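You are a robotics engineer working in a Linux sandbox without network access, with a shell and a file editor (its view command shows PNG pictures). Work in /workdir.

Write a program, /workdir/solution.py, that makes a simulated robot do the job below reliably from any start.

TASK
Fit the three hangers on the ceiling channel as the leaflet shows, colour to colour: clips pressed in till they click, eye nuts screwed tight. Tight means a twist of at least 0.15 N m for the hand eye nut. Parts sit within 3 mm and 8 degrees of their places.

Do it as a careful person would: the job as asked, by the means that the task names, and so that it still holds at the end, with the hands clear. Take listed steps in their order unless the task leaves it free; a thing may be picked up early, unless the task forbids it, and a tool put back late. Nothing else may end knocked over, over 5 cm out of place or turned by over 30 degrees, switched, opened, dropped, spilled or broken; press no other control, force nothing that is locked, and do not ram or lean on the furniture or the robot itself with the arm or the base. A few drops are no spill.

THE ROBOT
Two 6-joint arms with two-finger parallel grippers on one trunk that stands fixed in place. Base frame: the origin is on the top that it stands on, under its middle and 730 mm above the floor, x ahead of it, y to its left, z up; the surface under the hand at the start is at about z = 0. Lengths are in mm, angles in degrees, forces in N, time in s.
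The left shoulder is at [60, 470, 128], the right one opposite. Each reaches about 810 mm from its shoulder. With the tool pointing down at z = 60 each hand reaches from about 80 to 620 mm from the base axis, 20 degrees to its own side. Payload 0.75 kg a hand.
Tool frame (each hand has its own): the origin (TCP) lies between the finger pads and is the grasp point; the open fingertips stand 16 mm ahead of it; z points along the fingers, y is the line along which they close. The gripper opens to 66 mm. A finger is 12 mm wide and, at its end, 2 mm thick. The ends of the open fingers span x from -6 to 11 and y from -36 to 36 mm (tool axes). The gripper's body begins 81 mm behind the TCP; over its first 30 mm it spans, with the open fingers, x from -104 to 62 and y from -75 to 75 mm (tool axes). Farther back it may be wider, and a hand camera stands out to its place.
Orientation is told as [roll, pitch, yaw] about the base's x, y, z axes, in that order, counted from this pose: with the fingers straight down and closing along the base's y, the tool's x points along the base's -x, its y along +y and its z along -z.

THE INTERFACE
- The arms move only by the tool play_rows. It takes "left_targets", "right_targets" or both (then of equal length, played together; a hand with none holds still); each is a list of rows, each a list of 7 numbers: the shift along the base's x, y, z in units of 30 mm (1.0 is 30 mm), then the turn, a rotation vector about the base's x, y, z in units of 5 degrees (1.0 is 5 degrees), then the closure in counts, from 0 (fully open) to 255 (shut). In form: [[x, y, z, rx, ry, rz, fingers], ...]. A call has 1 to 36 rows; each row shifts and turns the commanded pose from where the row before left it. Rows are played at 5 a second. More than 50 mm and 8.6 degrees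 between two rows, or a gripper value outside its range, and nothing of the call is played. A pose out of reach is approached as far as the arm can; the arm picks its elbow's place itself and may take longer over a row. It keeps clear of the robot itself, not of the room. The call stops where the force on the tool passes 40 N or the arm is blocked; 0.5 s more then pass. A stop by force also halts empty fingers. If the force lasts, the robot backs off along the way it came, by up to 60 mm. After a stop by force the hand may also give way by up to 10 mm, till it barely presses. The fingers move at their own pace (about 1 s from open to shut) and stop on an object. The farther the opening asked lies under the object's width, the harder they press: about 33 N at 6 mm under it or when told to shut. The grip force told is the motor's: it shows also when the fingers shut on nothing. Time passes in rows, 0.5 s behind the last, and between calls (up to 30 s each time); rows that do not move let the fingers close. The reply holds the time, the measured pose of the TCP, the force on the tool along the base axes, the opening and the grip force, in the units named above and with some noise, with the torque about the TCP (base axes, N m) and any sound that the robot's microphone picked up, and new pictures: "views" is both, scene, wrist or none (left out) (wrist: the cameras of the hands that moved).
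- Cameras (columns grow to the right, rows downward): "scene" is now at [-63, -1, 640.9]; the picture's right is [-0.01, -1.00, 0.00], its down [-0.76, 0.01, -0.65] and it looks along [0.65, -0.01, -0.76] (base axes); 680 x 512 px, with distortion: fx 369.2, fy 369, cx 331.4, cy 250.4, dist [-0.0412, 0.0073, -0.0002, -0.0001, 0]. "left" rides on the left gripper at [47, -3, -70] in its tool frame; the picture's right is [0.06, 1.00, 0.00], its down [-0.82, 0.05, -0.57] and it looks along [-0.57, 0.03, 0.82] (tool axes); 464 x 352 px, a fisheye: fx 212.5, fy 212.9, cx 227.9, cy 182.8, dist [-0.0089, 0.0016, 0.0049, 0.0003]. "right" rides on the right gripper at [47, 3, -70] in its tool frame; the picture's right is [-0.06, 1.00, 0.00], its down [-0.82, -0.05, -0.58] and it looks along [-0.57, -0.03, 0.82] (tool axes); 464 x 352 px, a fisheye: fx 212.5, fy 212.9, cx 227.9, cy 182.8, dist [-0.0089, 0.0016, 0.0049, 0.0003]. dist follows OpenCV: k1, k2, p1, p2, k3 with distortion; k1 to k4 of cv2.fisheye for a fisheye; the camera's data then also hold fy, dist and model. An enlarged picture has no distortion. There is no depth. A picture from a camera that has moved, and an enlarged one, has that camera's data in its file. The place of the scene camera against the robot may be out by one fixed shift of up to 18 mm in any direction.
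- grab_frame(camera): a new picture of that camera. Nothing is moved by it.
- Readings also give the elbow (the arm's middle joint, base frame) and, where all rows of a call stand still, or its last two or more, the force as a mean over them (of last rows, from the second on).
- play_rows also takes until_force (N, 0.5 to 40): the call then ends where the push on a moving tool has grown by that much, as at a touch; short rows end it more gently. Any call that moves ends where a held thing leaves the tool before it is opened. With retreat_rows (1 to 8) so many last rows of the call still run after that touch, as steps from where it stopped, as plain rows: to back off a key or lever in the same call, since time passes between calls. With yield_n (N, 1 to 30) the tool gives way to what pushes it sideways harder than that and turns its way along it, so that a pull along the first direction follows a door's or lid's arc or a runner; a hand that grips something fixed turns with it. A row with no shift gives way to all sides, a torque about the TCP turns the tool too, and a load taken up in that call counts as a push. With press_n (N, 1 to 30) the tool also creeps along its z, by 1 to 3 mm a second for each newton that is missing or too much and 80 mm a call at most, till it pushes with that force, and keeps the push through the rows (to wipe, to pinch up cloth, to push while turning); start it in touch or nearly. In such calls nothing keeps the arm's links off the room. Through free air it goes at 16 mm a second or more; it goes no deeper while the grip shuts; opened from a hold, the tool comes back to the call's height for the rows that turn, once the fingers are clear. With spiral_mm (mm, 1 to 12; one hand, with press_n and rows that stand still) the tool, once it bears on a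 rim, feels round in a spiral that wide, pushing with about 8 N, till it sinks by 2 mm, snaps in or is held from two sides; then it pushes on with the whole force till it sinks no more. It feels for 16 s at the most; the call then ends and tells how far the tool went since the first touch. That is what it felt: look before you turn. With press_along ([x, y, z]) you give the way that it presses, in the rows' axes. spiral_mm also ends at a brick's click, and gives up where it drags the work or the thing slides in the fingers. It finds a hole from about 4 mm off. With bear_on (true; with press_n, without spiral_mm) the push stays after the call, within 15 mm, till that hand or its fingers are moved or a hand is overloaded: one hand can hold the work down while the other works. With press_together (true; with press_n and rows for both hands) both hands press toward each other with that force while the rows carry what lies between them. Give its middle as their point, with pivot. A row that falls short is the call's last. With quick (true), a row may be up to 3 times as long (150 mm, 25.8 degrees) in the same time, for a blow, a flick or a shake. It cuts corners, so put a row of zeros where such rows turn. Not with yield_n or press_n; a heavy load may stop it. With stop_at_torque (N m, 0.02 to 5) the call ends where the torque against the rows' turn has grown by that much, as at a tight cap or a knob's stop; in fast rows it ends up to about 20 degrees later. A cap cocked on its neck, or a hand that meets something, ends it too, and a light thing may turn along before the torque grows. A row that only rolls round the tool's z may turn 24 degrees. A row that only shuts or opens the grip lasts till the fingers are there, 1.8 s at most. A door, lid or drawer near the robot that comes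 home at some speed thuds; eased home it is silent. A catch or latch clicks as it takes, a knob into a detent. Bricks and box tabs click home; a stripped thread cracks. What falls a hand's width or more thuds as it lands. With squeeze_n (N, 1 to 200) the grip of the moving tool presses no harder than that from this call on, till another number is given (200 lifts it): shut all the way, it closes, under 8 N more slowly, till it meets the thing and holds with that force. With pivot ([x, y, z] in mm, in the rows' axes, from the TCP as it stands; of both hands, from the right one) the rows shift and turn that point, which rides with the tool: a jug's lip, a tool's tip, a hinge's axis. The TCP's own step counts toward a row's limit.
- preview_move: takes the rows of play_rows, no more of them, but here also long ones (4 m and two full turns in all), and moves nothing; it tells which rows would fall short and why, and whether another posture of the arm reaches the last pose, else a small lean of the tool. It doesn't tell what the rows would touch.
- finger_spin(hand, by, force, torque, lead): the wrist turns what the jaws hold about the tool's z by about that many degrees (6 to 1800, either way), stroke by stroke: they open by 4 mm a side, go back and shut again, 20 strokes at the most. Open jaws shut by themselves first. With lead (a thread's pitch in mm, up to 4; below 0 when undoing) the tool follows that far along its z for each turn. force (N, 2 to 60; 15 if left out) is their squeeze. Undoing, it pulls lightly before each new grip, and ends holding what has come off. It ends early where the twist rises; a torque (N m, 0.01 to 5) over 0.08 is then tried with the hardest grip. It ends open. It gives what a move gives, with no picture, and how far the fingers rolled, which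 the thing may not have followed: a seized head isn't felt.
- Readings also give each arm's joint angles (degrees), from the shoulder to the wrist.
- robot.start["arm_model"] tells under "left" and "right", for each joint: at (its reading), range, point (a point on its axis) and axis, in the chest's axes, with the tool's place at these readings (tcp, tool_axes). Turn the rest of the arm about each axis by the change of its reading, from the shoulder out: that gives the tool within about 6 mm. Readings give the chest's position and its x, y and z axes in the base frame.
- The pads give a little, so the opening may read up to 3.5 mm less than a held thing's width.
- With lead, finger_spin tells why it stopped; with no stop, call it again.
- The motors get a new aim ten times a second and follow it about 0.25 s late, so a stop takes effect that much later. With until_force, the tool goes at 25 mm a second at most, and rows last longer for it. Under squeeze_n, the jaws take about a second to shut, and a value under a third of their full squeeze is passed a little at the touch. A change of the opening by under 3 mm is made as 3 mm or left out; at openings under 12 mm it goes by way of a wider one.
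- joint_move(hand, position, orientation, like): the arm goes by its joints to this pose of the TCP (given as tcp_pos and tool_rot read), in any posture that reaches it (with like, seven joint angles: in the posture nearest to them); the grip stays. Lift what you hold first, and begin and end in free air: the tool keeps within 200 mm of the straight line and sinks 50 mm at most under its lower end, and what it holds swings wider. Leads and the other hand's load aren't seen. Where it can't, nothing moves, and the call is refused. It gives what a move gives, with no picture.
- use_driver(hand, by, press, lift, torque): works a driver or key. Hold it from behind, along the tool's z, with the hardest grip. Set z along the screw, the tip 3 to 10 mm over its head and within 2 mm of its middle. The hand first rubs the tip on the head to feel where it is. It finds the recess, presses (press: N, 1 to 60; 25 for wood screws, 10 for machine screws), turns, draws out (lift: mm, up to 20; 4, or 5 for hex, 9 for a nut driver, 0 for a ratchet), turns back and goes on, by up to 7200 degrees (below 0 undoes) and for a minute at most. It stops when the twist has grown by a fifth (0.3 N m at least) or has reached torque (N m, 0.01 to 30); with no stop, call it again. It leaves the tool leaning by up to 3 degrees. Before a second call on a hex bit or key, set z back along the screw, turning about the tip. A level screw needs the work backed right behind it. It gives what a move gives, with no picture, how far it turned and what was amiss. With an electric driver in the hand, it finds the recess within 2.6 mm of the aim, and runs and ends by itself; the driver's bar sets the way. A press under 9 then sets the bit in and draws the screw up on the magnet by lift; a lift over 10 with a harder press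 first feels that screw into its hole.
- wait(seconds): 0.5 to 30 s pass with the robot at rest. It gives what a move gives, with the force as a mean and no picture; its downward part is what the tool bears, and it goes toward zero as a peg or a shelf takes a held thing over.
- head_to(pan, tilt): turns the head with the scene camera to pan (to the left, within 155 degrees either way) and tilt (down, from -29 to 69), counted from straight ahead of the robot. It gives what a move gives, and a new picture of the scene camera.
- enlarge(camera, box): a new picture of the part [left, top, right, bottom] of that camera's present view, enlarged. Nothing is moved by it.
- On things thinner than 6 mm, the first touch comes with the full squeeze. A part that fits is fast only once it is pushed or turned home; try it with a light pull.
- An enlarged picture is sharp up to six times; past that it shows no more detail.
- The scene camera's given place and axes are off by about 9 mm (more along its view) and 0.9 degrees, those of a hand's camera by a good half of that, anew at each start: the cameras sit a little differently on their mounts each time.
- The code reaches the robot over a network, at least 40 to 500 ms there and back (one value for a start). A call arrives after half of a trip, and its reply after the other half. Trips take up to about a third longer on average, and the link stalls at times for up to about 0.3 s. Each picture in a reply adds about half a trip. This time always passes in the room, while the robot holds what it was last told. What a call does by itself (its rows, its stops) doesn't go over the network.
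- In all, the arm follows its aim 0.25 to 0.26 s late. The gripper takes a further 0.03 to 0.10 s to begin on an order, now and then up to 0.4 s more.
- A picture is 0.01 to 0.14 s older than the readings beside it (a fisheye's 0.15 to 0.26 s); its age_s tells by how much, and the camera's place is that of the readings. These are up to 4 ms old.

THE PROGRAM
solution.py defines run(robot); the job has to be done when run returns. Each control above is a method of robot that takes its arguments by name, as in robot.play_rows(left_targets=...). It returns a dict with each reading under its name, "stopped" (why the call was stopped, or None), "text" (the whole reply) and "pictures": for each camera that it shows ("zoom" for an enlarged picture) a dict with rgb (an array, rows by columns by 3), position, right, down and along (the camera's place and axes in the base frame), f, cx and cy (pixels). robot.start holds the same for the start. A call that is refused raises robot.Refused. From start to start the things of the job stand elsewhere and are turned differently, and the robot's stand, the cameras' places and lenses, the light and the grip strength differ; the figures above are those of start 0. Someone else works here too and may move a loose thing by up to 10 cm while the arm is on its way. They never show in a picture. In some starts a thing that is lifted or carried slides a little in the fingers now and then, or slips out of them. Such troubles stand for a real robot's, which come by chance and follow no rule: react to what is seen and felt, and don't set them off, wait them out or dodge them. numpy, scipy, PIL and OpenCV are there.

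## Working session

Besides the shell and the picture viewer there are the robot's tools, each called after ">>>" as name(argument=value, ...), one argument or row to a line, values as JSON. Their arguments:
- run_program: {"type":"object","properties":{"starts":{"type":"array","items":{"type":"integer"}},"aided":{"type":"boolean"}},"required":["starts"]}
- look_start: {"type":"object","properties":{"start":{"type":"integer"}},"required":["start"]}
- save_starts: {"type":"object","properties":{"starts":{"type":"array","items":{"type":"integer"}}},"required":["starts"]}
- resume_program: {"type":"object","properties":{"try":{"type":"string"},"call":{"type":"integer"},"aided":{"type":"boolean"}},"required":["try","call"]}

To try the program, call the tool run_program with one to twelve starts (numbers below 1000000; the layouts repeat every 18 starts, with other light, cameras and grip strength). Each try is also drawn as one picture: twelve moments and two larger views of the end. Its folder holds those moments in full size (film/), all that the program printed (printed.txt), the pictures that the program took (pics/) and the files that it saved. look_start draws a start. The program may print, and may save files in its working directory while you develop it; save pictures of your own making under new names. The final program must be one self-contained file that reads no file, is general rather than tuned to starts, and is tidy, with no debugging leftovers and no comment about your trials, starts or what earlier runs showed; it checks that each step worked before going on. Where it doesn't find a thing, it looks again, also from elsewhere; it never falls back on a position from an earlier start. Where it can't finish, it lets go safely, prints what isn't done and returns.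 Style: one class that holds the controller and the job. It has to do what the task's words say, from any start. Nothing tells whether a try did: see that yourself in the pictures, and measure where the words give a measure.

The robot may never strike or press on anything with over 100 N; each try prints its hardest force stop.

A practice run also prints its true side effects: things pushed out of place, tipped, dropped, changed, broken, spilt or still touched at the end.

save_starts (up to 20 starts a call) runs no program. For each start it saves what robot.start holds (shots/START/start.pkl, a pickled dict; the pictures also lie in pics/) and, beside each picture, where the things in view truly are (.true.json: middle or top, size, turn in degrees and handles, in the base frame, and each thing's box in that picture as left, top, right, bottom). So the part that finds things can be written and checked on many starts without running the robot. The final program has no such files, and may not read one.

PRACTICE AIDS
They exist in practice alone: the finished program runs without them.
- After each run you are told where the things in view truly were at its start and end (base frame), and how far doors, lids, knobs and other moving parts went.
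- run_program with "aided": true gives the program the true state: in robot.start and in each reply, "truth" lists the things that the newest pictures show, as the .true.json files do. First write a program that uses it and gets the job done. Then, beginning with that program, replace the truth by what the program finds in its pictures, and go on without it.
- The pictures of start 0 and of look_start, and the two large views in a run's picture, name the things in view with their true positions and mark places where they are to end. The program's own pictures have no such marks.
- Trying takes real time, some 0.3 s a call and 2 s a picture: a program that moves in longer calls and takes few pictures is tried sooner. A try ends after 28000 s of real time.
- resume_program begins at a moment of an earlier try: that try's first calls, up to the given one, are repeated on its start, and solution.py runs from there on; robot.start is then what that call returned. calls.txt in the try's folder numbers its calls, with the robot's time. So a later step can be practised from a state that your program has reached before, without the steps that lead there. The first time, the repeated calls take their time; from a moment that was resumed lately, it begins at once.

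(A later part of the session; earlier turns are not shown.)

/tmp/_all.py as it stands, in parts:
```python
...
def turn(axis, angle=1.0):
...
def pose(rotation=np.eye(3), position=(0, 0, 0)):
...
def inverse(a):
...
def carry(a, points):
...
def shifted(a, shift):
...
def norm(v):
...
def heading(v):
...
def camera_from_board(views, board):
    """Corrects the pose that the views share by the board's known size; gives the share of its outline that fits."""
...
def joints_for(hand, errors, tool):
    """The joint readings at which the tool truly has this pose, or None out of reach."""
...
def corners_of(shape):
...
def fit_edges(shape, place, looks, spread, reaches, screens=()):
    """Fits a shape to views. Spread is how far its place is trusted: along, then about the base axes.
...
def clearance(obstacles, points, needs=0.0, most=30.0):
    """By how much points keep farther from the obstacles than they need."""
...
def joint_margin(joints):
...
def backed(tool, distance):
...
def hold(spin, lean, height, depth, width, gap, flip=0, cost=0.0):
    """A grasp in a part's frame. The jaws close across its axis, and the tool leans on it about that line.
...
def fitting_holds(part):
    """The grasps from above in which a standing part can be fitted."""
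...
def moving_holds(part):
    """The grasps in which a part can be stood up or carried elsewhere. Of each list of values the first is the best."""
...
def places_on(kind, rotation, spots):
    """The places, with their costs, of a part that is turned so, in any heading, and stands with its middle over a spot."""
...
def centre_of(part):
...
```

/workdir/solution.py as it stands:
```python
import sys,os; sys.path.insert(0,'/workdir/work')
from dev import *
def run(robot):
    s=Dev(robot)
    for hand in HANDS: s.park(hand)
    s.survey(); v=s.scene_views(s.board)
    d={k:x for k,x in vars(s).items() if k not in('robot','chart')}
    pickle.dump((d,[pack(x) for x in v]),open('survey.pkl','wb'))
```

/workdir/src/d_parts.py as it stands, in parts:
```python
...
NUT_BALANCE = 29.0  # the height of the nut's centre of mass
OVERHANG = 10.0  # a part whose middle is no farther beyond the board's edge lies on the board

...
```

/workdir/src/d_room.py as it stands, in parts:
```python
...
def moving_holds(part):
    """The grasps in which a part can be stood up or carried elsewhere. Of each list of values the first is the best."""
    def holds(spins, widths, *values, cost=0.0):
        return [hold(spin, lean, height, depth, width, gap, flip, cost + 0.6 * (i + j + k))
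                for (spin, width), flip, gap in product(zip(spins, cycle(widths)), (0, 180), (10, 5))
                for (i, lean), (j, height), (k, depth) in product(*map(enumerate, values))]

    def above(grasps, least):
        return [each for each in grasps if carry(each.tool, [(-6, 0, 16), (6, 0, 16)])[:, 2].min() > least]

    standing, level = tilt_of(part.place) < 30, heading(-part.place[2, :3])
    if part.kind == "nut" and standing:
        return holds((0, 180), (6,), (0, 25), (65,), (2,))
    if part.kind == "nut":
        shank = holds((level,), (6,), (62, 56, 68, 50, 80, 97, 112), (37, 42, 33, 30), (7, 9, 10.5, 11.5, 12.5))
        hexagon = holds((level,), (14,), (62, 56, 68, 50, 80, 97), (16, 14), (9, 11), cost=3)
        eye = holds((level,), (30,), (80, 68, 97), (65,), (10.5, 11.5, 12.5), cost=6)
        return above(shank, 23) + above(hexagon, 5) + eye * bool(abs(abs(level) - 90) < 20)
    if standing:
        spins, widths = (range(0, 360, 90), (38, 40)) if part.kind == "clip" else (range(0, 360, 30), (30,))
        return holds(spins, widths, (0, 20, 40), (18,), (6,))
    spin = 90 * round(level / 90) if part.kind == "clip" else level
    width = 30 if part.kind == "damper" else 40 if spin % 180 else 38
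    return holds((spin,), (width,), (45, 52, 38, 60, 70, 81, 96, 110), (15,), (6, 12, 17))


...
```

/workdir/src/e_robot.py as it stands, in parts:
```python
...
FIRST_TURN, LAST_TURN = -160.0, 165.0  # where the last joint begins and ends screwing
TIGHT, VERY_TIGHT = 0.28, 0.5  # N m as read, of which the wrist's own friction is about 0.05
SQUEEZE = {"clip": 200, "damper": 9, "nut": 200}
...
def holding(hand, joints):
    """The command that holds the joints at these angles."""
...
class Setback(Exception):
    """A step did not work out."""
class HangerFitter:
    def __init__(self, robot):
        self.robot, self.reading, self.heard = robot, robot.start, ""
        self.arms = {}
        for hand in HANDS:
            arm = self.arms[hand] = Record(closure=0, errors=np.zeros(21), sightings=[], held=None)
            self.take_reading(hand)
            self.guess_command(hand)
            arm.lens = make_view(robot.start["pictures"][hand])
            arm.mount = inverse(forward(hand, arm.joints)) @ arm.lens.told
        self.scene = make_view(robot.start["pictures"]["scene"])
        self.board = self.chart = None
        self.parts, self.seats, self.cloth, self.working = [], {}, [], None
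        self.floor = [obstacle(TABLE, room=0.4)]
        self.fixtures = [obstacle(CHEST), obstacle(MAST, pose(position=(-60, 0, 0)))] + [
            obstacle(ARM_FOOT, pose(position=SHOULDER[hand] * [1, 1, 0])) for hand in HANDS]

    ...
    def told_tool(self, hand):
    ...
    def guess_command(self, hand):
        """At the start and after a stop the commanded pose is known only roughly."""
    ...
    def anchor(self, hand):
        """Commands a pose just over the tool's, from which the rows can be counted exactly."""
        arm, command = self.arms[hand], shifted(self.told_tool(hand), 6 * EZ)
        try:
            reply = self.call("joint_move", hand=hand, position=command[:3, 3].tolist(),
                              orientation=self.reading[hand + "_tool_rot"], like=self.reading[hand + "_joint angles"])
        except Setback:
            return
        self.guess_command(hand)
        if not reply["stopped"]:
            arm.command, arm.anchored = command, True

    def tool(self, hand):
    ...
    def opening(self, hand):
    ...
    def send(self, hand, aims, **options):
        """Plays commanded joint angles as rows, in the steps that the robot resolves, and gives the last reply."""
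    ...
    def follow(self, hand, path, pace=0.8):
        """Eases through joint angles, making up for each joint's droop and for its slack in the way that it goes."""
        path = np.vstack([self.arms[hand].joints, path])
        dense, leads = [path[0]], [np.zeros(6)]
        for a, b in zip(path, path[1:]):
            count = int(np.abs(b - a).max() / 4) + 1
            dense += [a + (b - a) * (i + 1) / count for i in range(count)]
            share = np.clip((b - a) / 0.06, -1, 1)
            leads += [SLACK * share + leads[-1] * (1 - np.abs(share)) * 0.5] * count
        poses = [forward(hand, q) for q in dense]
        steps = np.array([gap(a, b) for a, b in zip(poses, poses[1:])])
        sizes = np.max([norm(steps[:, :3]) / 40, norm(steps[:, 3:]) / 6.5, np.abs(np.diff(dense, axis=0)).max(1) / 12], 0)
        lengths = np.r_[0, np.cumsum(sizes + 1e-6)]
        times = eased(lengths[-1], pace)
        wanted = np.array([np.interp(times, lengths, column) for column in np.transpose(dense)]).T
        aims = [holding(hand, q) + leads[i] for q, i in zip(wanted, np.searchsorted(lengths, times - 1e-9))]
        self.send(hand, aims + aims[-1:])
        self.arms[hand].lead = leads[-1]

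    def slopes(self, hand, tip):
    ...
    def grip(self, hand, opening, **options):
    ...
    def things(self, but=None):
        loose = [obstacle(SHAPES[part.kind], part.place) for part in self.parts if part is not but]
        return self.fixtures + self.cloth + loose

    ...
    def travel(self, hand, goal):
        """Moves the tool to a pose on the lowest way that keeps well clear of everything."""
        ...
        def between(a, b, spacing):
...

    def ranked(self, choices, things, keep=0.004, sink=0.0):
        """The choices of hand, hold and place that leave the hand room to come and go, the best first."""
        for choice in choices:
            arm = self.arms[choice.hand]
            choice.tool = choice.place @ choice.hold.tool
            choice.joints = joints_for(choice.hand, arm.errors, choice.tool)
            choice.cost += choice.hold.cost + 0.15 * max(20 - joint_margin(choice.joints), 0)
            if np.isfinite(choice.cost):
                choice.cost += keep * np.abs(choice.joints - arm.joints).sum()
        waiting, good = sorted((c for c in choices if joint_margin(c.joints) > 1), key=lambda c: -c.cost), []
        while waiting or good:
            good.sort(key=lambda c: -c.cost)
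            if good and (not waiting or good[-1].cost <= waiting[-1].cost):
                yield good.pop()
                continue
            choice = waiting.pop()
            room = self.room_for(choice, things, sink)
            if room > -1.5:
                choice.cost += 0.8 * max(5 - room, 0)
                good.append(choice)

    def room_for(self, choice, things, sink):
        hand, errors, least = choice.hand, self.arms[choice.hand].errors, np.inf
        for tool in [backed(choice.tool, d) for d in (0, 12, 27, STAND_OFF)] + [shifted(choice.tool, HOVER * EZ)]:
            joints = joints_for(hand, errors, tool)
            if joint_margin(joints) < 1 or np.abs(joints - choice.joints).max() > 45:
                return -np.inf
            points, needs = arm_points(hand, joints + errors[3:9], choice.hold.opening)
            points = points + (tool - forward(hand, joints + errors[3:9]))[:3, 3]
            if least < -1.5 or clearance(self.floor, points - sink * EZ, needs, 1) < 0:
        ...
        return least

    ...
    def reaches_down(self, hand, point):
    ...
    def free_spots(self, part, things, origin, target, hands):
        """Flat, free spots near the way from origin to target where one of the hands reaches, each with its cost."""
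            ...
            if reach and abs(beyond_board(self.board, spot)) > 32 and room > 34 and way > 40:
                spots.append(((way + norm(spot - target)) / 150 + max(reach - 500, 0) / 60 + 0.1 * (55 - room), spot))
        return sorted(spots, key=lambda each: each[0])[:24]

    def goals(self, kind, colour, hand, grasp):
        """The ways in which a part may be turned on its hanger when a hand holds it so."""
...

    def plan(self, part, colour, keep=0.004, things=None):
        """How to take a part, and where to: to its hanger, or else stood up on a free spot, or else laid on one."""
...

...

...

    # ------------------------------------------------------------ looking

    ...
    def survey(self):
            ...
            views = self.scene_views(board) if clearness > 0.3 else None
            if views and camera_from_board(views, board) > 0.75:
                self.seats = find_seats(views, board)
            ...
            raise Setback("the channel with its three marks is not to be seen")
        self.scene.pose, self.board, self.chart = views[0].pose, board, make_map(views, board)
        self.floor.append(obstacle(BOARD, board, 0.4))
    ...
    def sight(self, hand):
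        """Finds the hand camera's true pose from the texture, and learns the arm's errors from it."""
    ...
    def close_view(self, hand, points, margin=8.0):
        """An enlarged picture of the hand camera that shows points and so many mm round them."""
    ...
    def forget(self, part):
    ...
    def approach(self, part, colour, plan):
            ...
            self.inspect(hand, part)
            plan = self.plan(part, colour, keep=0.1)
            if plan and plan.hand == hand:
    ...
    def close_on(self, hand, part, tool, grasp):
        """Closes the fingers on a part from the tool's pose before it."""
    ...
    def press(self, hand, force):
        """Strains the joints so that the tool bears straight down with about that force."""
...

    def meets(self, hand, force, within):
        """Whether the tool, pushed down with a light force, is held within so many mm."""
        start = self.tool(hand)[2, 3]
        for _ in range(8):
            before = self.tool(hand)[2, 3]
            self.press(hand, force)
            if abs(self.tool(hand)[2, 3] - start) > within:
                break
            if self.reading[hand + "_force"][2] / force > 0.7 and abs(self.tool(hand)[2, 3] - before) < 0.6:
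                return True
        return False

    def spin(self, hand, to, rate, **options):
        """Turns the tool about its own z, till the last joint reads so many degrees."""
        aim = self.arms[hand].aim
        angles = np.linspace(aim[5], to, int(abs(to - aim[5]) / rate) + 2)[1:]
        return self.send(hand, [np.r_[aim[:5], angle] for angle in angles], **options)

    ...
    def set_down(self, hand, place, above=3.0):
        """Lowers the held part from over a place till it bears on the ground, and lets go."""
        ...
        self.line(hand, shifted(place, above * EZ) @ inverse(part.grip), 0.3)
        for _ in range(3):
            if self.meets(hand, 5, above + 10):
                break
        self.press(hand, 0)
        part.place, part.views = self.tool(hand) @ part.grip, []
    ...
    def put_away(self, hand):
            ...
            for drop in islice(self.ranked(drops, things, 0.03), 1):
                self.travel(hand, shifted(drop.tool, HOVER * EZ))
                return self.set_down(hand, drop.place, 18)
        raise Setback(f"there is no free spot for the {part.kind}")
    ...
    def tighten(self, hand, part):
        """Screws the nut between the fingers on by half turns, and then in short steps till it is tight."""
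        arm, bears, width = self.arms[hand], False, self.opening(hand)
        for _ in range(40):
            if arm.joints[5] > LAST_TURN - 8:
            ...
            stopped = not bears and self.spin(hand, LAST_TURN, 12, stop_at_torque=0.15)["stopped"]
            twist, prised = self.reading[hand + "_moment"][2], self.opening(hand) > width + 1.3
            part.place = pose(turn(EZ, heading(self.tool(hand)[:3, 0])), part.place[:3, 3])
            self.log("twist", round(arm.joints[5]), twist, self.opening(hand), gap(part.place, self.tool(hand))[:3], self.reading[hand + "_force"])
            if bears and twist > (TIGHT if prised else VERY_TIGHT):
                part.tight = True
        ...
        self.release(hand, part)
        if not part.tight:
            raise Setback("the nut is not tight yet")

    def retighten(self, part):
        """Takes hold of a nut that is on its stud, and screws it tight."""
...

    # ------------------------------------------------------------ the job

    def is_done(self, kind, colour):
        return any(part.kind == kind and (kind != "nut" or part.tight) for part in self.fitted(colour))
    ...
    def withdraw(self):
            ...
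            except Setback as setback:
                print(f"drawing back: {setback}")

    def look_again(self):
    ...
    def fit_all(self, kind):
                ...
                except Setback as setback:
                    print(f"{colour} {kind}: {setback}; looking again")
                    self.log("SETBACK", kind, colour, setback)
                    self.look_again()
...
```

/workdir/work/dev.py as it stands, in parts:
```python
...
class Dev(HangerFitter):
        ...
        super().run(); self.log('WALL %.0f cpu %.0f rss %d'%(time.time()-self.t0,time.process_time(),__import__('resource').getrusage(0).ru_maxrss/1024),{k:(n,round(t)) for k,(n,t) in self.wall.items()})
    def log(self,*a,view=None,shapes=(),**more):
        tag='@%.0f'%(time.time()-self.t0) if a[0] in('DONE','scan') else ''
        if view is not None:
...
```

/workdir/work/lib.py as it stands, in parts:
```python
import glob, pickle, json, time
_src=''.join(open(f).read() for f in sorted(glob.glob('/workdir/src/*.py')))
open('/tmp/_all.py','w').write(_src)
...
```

View /workdir/work/a.png

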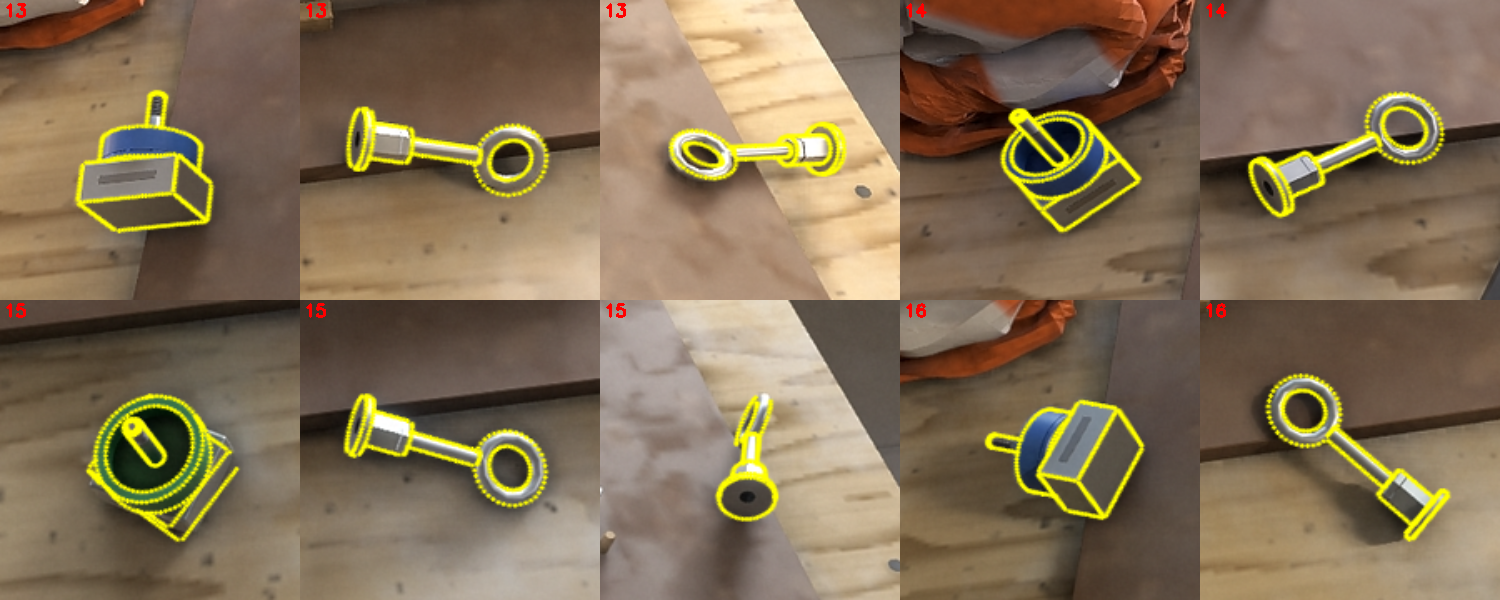

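```bash
cd /workdir; python3 - <<'EOF'
import sys; sys.path.insert(0,'work'); from ed import *
sub(P,"OVERHANG = 10.0","OVERHANG = 14.0")
sub(E,"camera_from_board(views, board) > 0.75","camera_from_board(views, board) > 0.8")
sub(E,'''self.parts, self.seats, self.cloth, self.working = [], {}, [], None
''','''self.parts, self.seats, self.cloth, self.working = [], {}, [], None
        self.trying, self.shunned = [], []
''')
sub(E,'''        arm, command = self.arms[hand], shifted(self.told_tool(hand), 6 * EZ)
        try:''','''        arm, command = self.arms[hand], shifted(self.told_tool(hand), 6 * EZ)
        self.guess_command(hand)
        try:''')
sub(E,'''        path = np.vstack([self.arms[hand].joints, path])
''','''        arm = self.arms[hand]
        if np.abs(holding(hand, arm.joints) - arm.aim).max() > 2.5:
            self.send(hand, np.linspace(arm.aim, holding(hand, arm.joints), 9)[1:])
        path = np.vstack([arm.joints, path])
''')
sub(E,'''        self.arms[hand].lead = leads[-1]
''','''        arm.lead = leads[-1]
        if norm(gap(self.told_tool(hand), poses[-1])[:3]) > 20:
            arm.anchored = False
            raise Setback("the arm does not get where it is sent")
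''')
between(E,'    def ranked','    def room_for','''    def ranked(self, choices, things, keep=0.004, sink=0.0, worst=np.inf):
        """The choices of hand, hold and place that leave the hand room to come and go, the best first.

        Keep is the cost of each degree that the joints have to move, and no choice costs more than worst without it."""
        waiting, good = [], []
        for choice in choices:
            arm = self.arms[choice.hand]
            choice.tool = choice.place @ choice.hold.tool
            choice.joints = joints_for(choice.hand, arm.errors, choice.tool)
            if joint_margin(choice.joints) > 1:
                choice.cost += choice.hold.cost + 0.15 * max(20 - joint_margin(choice.joints), 0)
                choice.cost += 1.5 * sum(failed.hand == choice.hand and np.abs(failed.joints - choice.joints).max() < 10
                                         for failed in self.shunned)
                choice.effort = keep * np.abs(choice.joints - arm.joints).sum()
                waiting += [choice] * bool(choice.cost < worst)

        def total(each):
            return each.cost + each.effort

        waiting.sort(key=total, reverse=True)
        while waiting or good:
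            good.sort(key=total, reverse=True)
            if good and (not waiting or total(good[-1]) <= total(waiting[-1])):
                yield good.pop()
                continue
            choice = waiting.pop()
            room = self.room_for(choice, things, sink)
            choice.cost += 0.8 * max(5 - room, 0)
            if room > -1.5 and choice.cost < worst:
                good.append(choice)

''')
between(E,'    def plan(','    # ------------------------------------------------------------ looking','''    def plan_among(self, things, part, colour, keep, worst, stage_count=3):
        """How to take a part, and where to: to its hanger, or else stood up on a free spot, or else laid on one."""
        sink = np.clip(clearance(self.floor, carry(part.place, corners_of(SHAPES[part.kind]))) + 0.4, -4, 2)

        def stages():
            yield fitting_holds(part), None
            target = self.target(part.kind, colour)[:3, 3]
            hands = [h for h in HANDS if self.reaches_down(h, target + (GRIP_HEIGHT[part.kind] + STAND_OFF) * EZ)]
            spots, holds = self.free_spots(part, things, centre_of(part), target, hands), moving_holds(part)
            for rotation, usable in ((np.eye(3), list(filter(stands_up, holds))), (part.place[:3, :3], holds)):
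                yield usable, places_on(part.kind, rotation, spots)

        for stage, (holds, places) in enumerate(islice(stages(), stage_count)):
            picks = [Record(hand=hand, hold=grasp, place=part.place, cost=0) for hand in HANDS for grasp in holds]
            for pick in islice(self.ranked(picks, things, keep, sink, worst), 12 if stage else 40):
                drops = [Record(hand=pick.hand, hold=pick.hold, place=place, cost=cost)
                         for cost, place in (places if stage else self.goals(part.kind, colour, pick.hand, pick.hold))]
                for drop in islice(self.ranked(drops, things), 30):
                    if stage < 2 or self.plan_among(things, Record(kind=part.kind, place=drop.place), colour, 0, worst, 2):
                        self.log("plan", part.kind, colour, "stage", stage, pick.hand, "%.1f %.1f" % (pick.cost, drop.cost), pick.joints.round(), drop.joints.round(), drop.place[:3, 3].round(), "w", pick.hold.width)
                        self.trying = [pick, drop]
                        return Record(hand=pick.hand, hold=pick.hold, tool=pick.tool, goal=drop.place, final=not stage)
        return None

    def plan(self, part, colour, under_way=False):
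        """A plan with an easy grasp if there is one, else with any, and at the last with one that may brush the cloth."""
        things, keep = self.things(but=part), 0.1 if under_way else 0.004
        return (self.plan_among(things, part, colour, keep, 8.5 if under_way else 6.5)
                or self.plan_among(things, part, colour, keep, np.inf)
                or self.plan_among(things[len(self.cloth):], part, colour, keep, np.inf))

''')
sub(E,"return self.fixtures + self.cloth + loose","return self.cloth + self.fixtures + loose")
sub(E,"self.plan(part, colour, keep=0.1)","self.plan(part, colour, under_way=True)")
between(E,'    def meets','    def spin','''    def meets(self, hand, force, within):
        """Whether the tool, pushed down with a light force, is held within so many mm."""
        start = self.tool(hand)[2, 3]
        for count in range(8):
            before = self.tool(hand)[2, 3]
            self.press(hand, force)
            height, borne = self.tool(hand)[2, 3], self.reading[hand + "_force"][2] / force
            if abs(height - start) > within:
                break
            if abs(height - before) < 0.6 and borne > 0.7:
                return True
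            if abs(height - start) < 3 and borne < 0.4 and count > 2:
                self.arms[hand].anchored = False
                raise Setback("the arm does not go down")
        return False

''')
sub(E,'''        for _ in range(3):
            if self.meets(hand, 5, above + 10):
                break
''','''        if not any(self.meets(hand, 5, above + 10) for _ in range(3)):
            raise Setback(f"the {part.kind} does not come to bear on the ground")
''')
sub(E,'''                self.travel(hand, shifted(drop.tool, HOVER * EZ))
                return self.set_down(hand, drop.place, 18)''','''                self.trying = [drop]
                self.travel(hand, shifted(drop.tool, HOVER * EZ))
                return self.set_down(hand, drop.place, 18)''')
sub(E,'''                print(f"drawing back: {setback}")
''','''                self.note("drawing back", setback)
                self.anchor(hand)
''')
sub(E,'''                    print(f"{colour} {kind}: {setback}; looking again")
''','''                    self.note(f"{colour} {kind}", setback)
''')
sub(E,'''    def is_done(self''','''    def note(self, step, setback):
        """Tells of a setback, and makes the poses that led to it less likely to be chosen again."""
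        print(f"{step}: {setback}")
        self.shunned, self.trying = self.shunned + self.trying, []

    def is_done(self''')
sub(E,'''        arm, bears, width = self.arms[hand], False, self.opening(hand)
        for _ in range(40):''','''        arm, bears, width, twist = self.arms[hand], False, self.opening(hand), 0.0
        for _ in range(50):''')
sub(E,'''            twist, prised = self.reading[hand + "_moment"][2], self.opening(hand) > width + 1.3
''','''            before, twist, prised = twist, self.reading[hand + "_moment"][2], self.opening(hand) - width
''')
sub(E,'''            if bears and twist > (TIGHT if prised else VERY_TIGHT):''','''            if bears and twist > TIGHT and (prised > 2.2 or before > TIGHT and (prised > 1.3 or twist > VERY_TIGHT)):''')
sub(E,'TIGHT, VERY_TIGHT = 0.28, 0.5','TIGHT, VERY_TIGHT = 0.3, 0.5')
between(E,'    def retighten','    # ------------------------------------------------------------ the job','''    def measure_nut(self, hand, part):
        """Whether a nut stands on its stud; finds anew how it is turned."""
        view = self.close_view(hand, carry(part.place, corners_of(SHAPES["nut"])), 10)
        spread, reaches = np.array([2, 2, 2, 0.5, 0.5, 5]), (3, 2, 1.2, 0.8, 0.5)
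        fits = [fit_edges(SHAPES["nut"], part.place @ pose(turn(EZ, yaw)), [view], spread, reaches) for yaw in range(-75, 91, 15)]
        found, share = max(fits, key=lambda fit: fit[1])
        self.log("nut", gap(part.place, found), round(share, 2), np.round([f[1] for f in fits], 2), view=view, shapes=[(SHAPES["nut"], found)], prior=part.place)
        part.place = pose(turn(EZ, heading(found[:3, 0])), part.place[:3, 3])
        return share > 0.36

    def retighten(self, part):
        """Looks at a nut that was put on its stud, takes hold of it again and screws it tight."""
        for has_looked in (False, True):
            picks = [Record(hand=hand, hold=grasp, place=part.place, cost=0) for hand in HANDS for grasp in fitting_holds(part)]
            pick = next(self.ranked(picks, self.things(but=part)), None)
            if pick is None:
                raise Setback("no hand reaches the nut")
            self.use(pick.hand)
            self.grip(pick.hand, pick.hold.opening)
            self.travel(pick.hand, backed(pick.tool, STAND_OFF))
            self.sight(pick.hand)
            if not has_looked and not self.measure_nut(pick.hand, part):
                self.forget(part)
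                raise Setback("the nut is not on its stud")
        self.close_on(pick.hand, part, pick.tool, pick.hold)
        self.tighten(pick.hand, part)

''')
sub(E,'''        if not part.tight:
            raise Setback("the nut is not tight yet")''','''        self.measure_nut(hand, part)
        if not part.tight:
            raise Setback("the nut is not tight yet")''')
sub(E,'''        self.scene.pose, self.board, self.chart =''','''        self.log("survey", pan, tilt, [carry(inverse(board), x[:3, 3])[1].round() for x in self.seats.values()])
        self.scene.pose, self.board, self.chart =''')
EOF
(python3 work/t_survey.py plan 4 6 9 12 > work/o1.txt) & python3 work/t_survey.py plan 13 14 15 16 > work/o2.txt; wait; cat work/o1.txt work/o2.txt | grep -v "err"
```

```text
== start 4 19.6
      clip green 1l[0.6 2.1]w40(213,135) 0l[0.0 0.0]w40(269,0) 0.2s
      clip blue 1l[0.6 4.0]w40(381,-110) 0r[0.0 0.0]w40(269,-110) 0.2s
      clip red 1l[0.0 3.2]w40(381,-110) 0r[0.0 0.0]w40(269,-221) 0.2s
      nut green 1r[6.3 8.8]w30(353,-180) 0r[0.0 2.1]w6(269,0) 0.4s
      nut blue 2r[3.6 5.6]w6(319,-236) 1r[2.4 3.7]w6(353,-145) 0r[0.0 2.1]w6(269,-110) 2.8s
      nut red 1r[0.6 2.1]w6(325,-355) 0r[0.0 2.1]w6(269,-221) 0.3s
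== start 6 30.2
      clip green 1l[0.0 1.7]w40(197,200) 0l[0.0 0.0]w40(257,31) 0.2s
      clip blue 1l[1.8 3.3]w40(343,-42) 0r[0.0 0.0]w40(260,-80) 0.2s
      clip red 1l[0.0 3.1]w40(343,-42) 0r[0.0 0.0]w40(263,-190) 0.2s
      nut green 1r[6.0 8.5]w30(345,-112) 0r[0.0 2.1]w6(257,31) 0.4s
      nut blue 1r[1.2 3.4]w6(377,-251) 0r[0.0 2.1]w6(260,-80) 0.2s
      nut red 1r[0.6 2.0]w6(322,-322) 0r[0.0 2.1]w6(263,-190) 0.2s
== start 9 25.3
      clip green 1l[1.2 2.5]w40(219,159) 0l[0.0 0.0]w40(275,24) 0.2s
      clip blue 1l[0.0 3.8]w40(135,19) 0r[0.0 0.0]w40(275,-87) 0.2s
      clip red 1l[0.8 3.4]w40(135,-86) 0r[0.0 0.0]w40(275,-197) 0.2s
      nut green 1r[3.6 6.7]w14(359,-156) 0r[0.0 2.1]w6(275,24) 0.3s
      nut blue 2r[3.6 5.9]w6(326,-213) 1r[2.4 3.7]w6(359,-121) 0r[0.0 2.1]w6(275,-87) 1.6s
      nut red 1r[0.6 2.2]w6(331,-331) 0r[0.0 2.1]w6(275,-197) 0.2s
== start 12 19.6
      clip green 0r[0.0 0.0]w40(266,-3) 0.0s
      clip blue 1l[2.3 4.7]w40(98,-43) 1r[0.6 1.9]w38(126,-78) 0r[0.0 0.0]w40(266,-113) 0.4s
      clip red 1l[0.0 3.5]w40(126,-113) 0r[0.0 0.0]w40(266,-224) 0.2s
      nut green 1r[4.0 5.0]w6(126,-183) 0r[0.0 2.1]w6(266,-3) 0.3s
      nut blue 1r[1.2 4.1]w6(406,-428) 0r[0.0 2.1]w6(266,-113) 0.2s
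      nut red 1r[1.2 2.7]w6(378,-288) 0r[0.0 2.0]w6(266,-224) 0.2s
== start 13 21.7
      clip green 1l[0.6 2.1]w40(213,159) 0l[0.0 0.0]w40(269,24) 0.3s
      clip blue 1l[0.0 3.9]w40(129,19) 0r[0.0 0.0]w40(269,-86) 0.2s
      clip red 1l[0.0 3.7]w40(129,-16) 0r[0.5 0.0]w40(269,-197) 0.2s
      nut green 2r[5.4 7.1]w6(154,-56) 1r[0.7 1.9]w6(101,-121) 0r[0.0 2.1]w6(269,24) 1.2s
      nut blue 1r[3.6 6.7]w14(381,-471) 0r[0.0 2.1]w6(269,-86) 0.3s
      nut red 1r[0.6 2.6]w6(437,-366) 0r[0.0 2.1]w6(269,-197) 0.3s
== start 14 22.8
      clip green 1r[0.6 1.9]w40(129,-98) 0r[0.0 0.0]w40(269,12) 0.2s
      clip blue 1l[0.0 4.3]w40(129,7) 0r[0.0 0.0]w40(269,-98) 0.2s
      clip red 2l[3.0 6.9]w40(130,-34) 1r[4.6 3.3]w40(129,-98) 0r[0.0 0.0]w40(269,-209) 0.6s
      nut green 2r[10.8 11.2]w30(157,-245) 2r[1.0 2.2]w6(167,-193) 1r[0.0 2.0]w6(101,-168) 0r[0.0 2.1]w6(269,12) 3.3s
      nut blue 1r[1.2 3.3]w6(409,-238) 0r[0.0 2.1]w6(269,-98) 0.3s
      nut red 1r[1.2 2.7]w6(381,-273) 0r[0.0 2.1]w6(269,-209) 0.3s
== start 15 26.1
      clip green 0l[0.0 0.0]w40(293,63) 0.0s
      clip blue 1l[0.0 2.7]w40(349,303) 0l[0.0 0.5]w40(293,-47) 0.2s
      clip red 1l[2.9 4.0]w40(405,-82) 0r[0.0 0.0]w40(293,-157) 0.2s
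      nut green 2r[5.2 7.3]w6(166,25) 1r[3.5 4.5]w6(377,58) 0l[0.0 2.1]w6(293,63) 0.8s
      nut blue 1r[3.6 6.8]w14(461,-397) 0r[0.0 2.1]w6(293,-47) 0.3s
      nut red 1r[1.2 2.7]w6(349,-292) 0r[0.0 2.1]w6(293,-157) 0.3s
== start 16 25.7
      clip green 1l[0.0 1.5]w40(204,150) 0l[0.0 0.0]w40(260,14) 0.2s
      clip blue 1l[0.6 4.7]w40(92,10) 1l[0.6 2.0]w38(120,10) 0r[0.0 0.0]w40(260,-96) 0.4s
      clip red 1l[0.0 4.0]w40(120,-95) 0r[0.0 0.0]w40(260,-206) 0.2s
      nut green 2r[3.9 4.7]w14(95,-64) 1r[0.0 1.6]w6(92,-60) 1r[0.6 2.1]w6(120,-60) 0r[0.0 2.1]w6(260,14) 1.5s
      nut blue 1r[1.0 2.8]w6(372,-270) 0r[0.0 2.1]w6(260,-96) 0.3s
      nut red 1r[1.2 2.5]w6(316,-340) 0r[0.0 2.1]w6(260,-206) 0.2s
```

```bash
cd /workdir; python3 - <<'EOF'
import sys; sys.path.insert(0,'work'); from ed import *
sub(R,"(10.5, 11.5, 12.5), cost=6)","(10.5, 11.5, 12.5), cost=9)")
sub(E,'''                spots.append(((way + norm(spot - target)) / 150 + max(reach - 500, 0) / 60 + 0.1 * (55 - room), spot))''',
'''                cramp = 0.1 * (55 - room) + 0.05 * (120 - clearance(things, spot[None] + 130 * EZ, most=120))
                spots.append(((way + norm(spot - target)) / 150 + max(reach - 500, 0) / 60 + cramp, spot))''')
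EOF
cat > work/build.py <<'EOF'
import glob,re,subprocess,sys
src=''.join(open(f).read() for f in sorted(glob.glob('/workdir/src/*.py')))
src=src[:src.index('\n    def log(self')]
src=''.join(l for l in src.splitlines(True) if not l.lstrip().startswith('self.log(') and '#DEV' not in l)
src=src.rstrip('\n')+'\n\n\ndef run(robot):\n    HangerFitter(robot).run()\n'
open(sys.argv[1] if len(sys.argv)>1 else '/workdir/solution.py','w').write(src)
compile(src,'solution.py','exec'); print(len(src.splitlines()),'lines; longest',max(map(len,src.splitlines())))
EOF
cat > work/devsol.py <<'EOF'
import sys; sys.path.insert(0,'/workdir/work')
from dev import *
def run(robot):
    Dev(robot).run()
EOF
python3 work/build.py work/built.py; cp work/devsol.py solution.py
(python3 work/t_survey.py plan 4 12 > work/o1.txt) & python3 work/t_survey.py plan 14 16 > work/o2.txt; wait; cat work/o1.txt work/o2.txt | grep -v "err"
```

```text
1929 lines; longest 137
== start 4 19.6
      clip green 1l[0.6 2.1]w40(213,135) 0l[0.0 0.0]w40(269,0) 0.3s
      clip blue 1l[0.6 4.6]w40(129,-110) 0r[0.0 0.0]w40(269,-110) 0.2s
      clip red 1l[0.0 4.3]w40(129,-145) 0r[0.0 0.0]w40(269,-221) 0.2s
      nut green 2r[2.9 4.2]w6(165,-182) 1r[3.0 4.9]w6(101,-145) 0r[0.0 2.1]w6(269,0) 1.3s
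      nut blue 2r[3.6 5.6]w6(390,-320) 1r[1.7 2.9]w6(409,-215) 0r[0.0 2.1]w6(269,-110) 2.7s
      nut red 1r[0.6 2.1]w6(325,-355) 0r[0.0 2.1]w6(269,-221) 0.3s
== start 12 21.6
      clip green 0r[0.0 0.0]w40(266,-3) 0.0s
      clip blue 1l[2.3 5.1]w40(98,-148) 0r[0.0 0.0]w40(266,-113) 0.2s
      clip red 1l[0.0 3.5]w40(126,-148) 0r[0.0 0.0]w40(266,-224) 0.2s
      nut green 1r[4.0 5.0]w6(126,-183) 0r[0.0 2.1]w6(266,-3) 0.4s
      nut blue 1r[1.2 4.1]w6(406,-428) 0r[0.0 2.1]w6(266,-113) 0.3s
      nut red 1r[1.2 2.9]w6(406,-288) 0r[0.0 2.0]w6(266,-224) 0.3s
== start 14 22.6
      clip green 1r[0.6 1.9]w40(129,-98) 0r[0.0 0.0]w40(269,12) 0.3s
      clip blue 1l[0.0 5.3]w40(129,-63) 0r[0.0 0.0]w40(269,-98) 0.2s
      clip red 2l[3.0 7.5]w40(144,-74) 1r[1.8 1.3]w40(129,-133) 0r[0.0 0.0]w40(269,-209) 0.8s
      nut green 2r[13.8 14.2]w30(157,-210) 1r[0.6 2.1]w6(129,-168) 0r[0.0 2.1]w6(269,12) 2.4s
      nut blue 1r[1.2 3.3]w6(409,-238) 0r[0.0 2.1]w6(269,-98) 0.3s
      nut red 1r[1.2 3.0]w6(409,-273) 0r[0.0 2.1]w6(269,-209) 0.3s
== start 16 28.0
      clip green 1l[0.0 1.5]w40(204,150) 0l[0.0 0.0]w40(260,14) 0.3s
      clip blue 1l[0.6 6.5]w40(92,-95) 0r[0.0 0.0]w40(260,-96) 0.2s
      clip red 1l[0.0 4.3]w40(120,-95) 0r[0.0 0.0]w40(260,-206) 0.2s
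      nut green 2r[3.9 4.7]w14(95,-99) 1r[0.0 2.0]w6(92,-165) 0r[0.0 2.1]w6(260,14) 1.4s
      nut blue 1r[1.0 3.0]w6(400,-410) 0r[0.0 2.1]w6(260,-96) 0.3s
      nut red 1r[1.2 2.5]w6(316,-340) 0r[0.0 2.1]w6(260,-206) 0.3s
```

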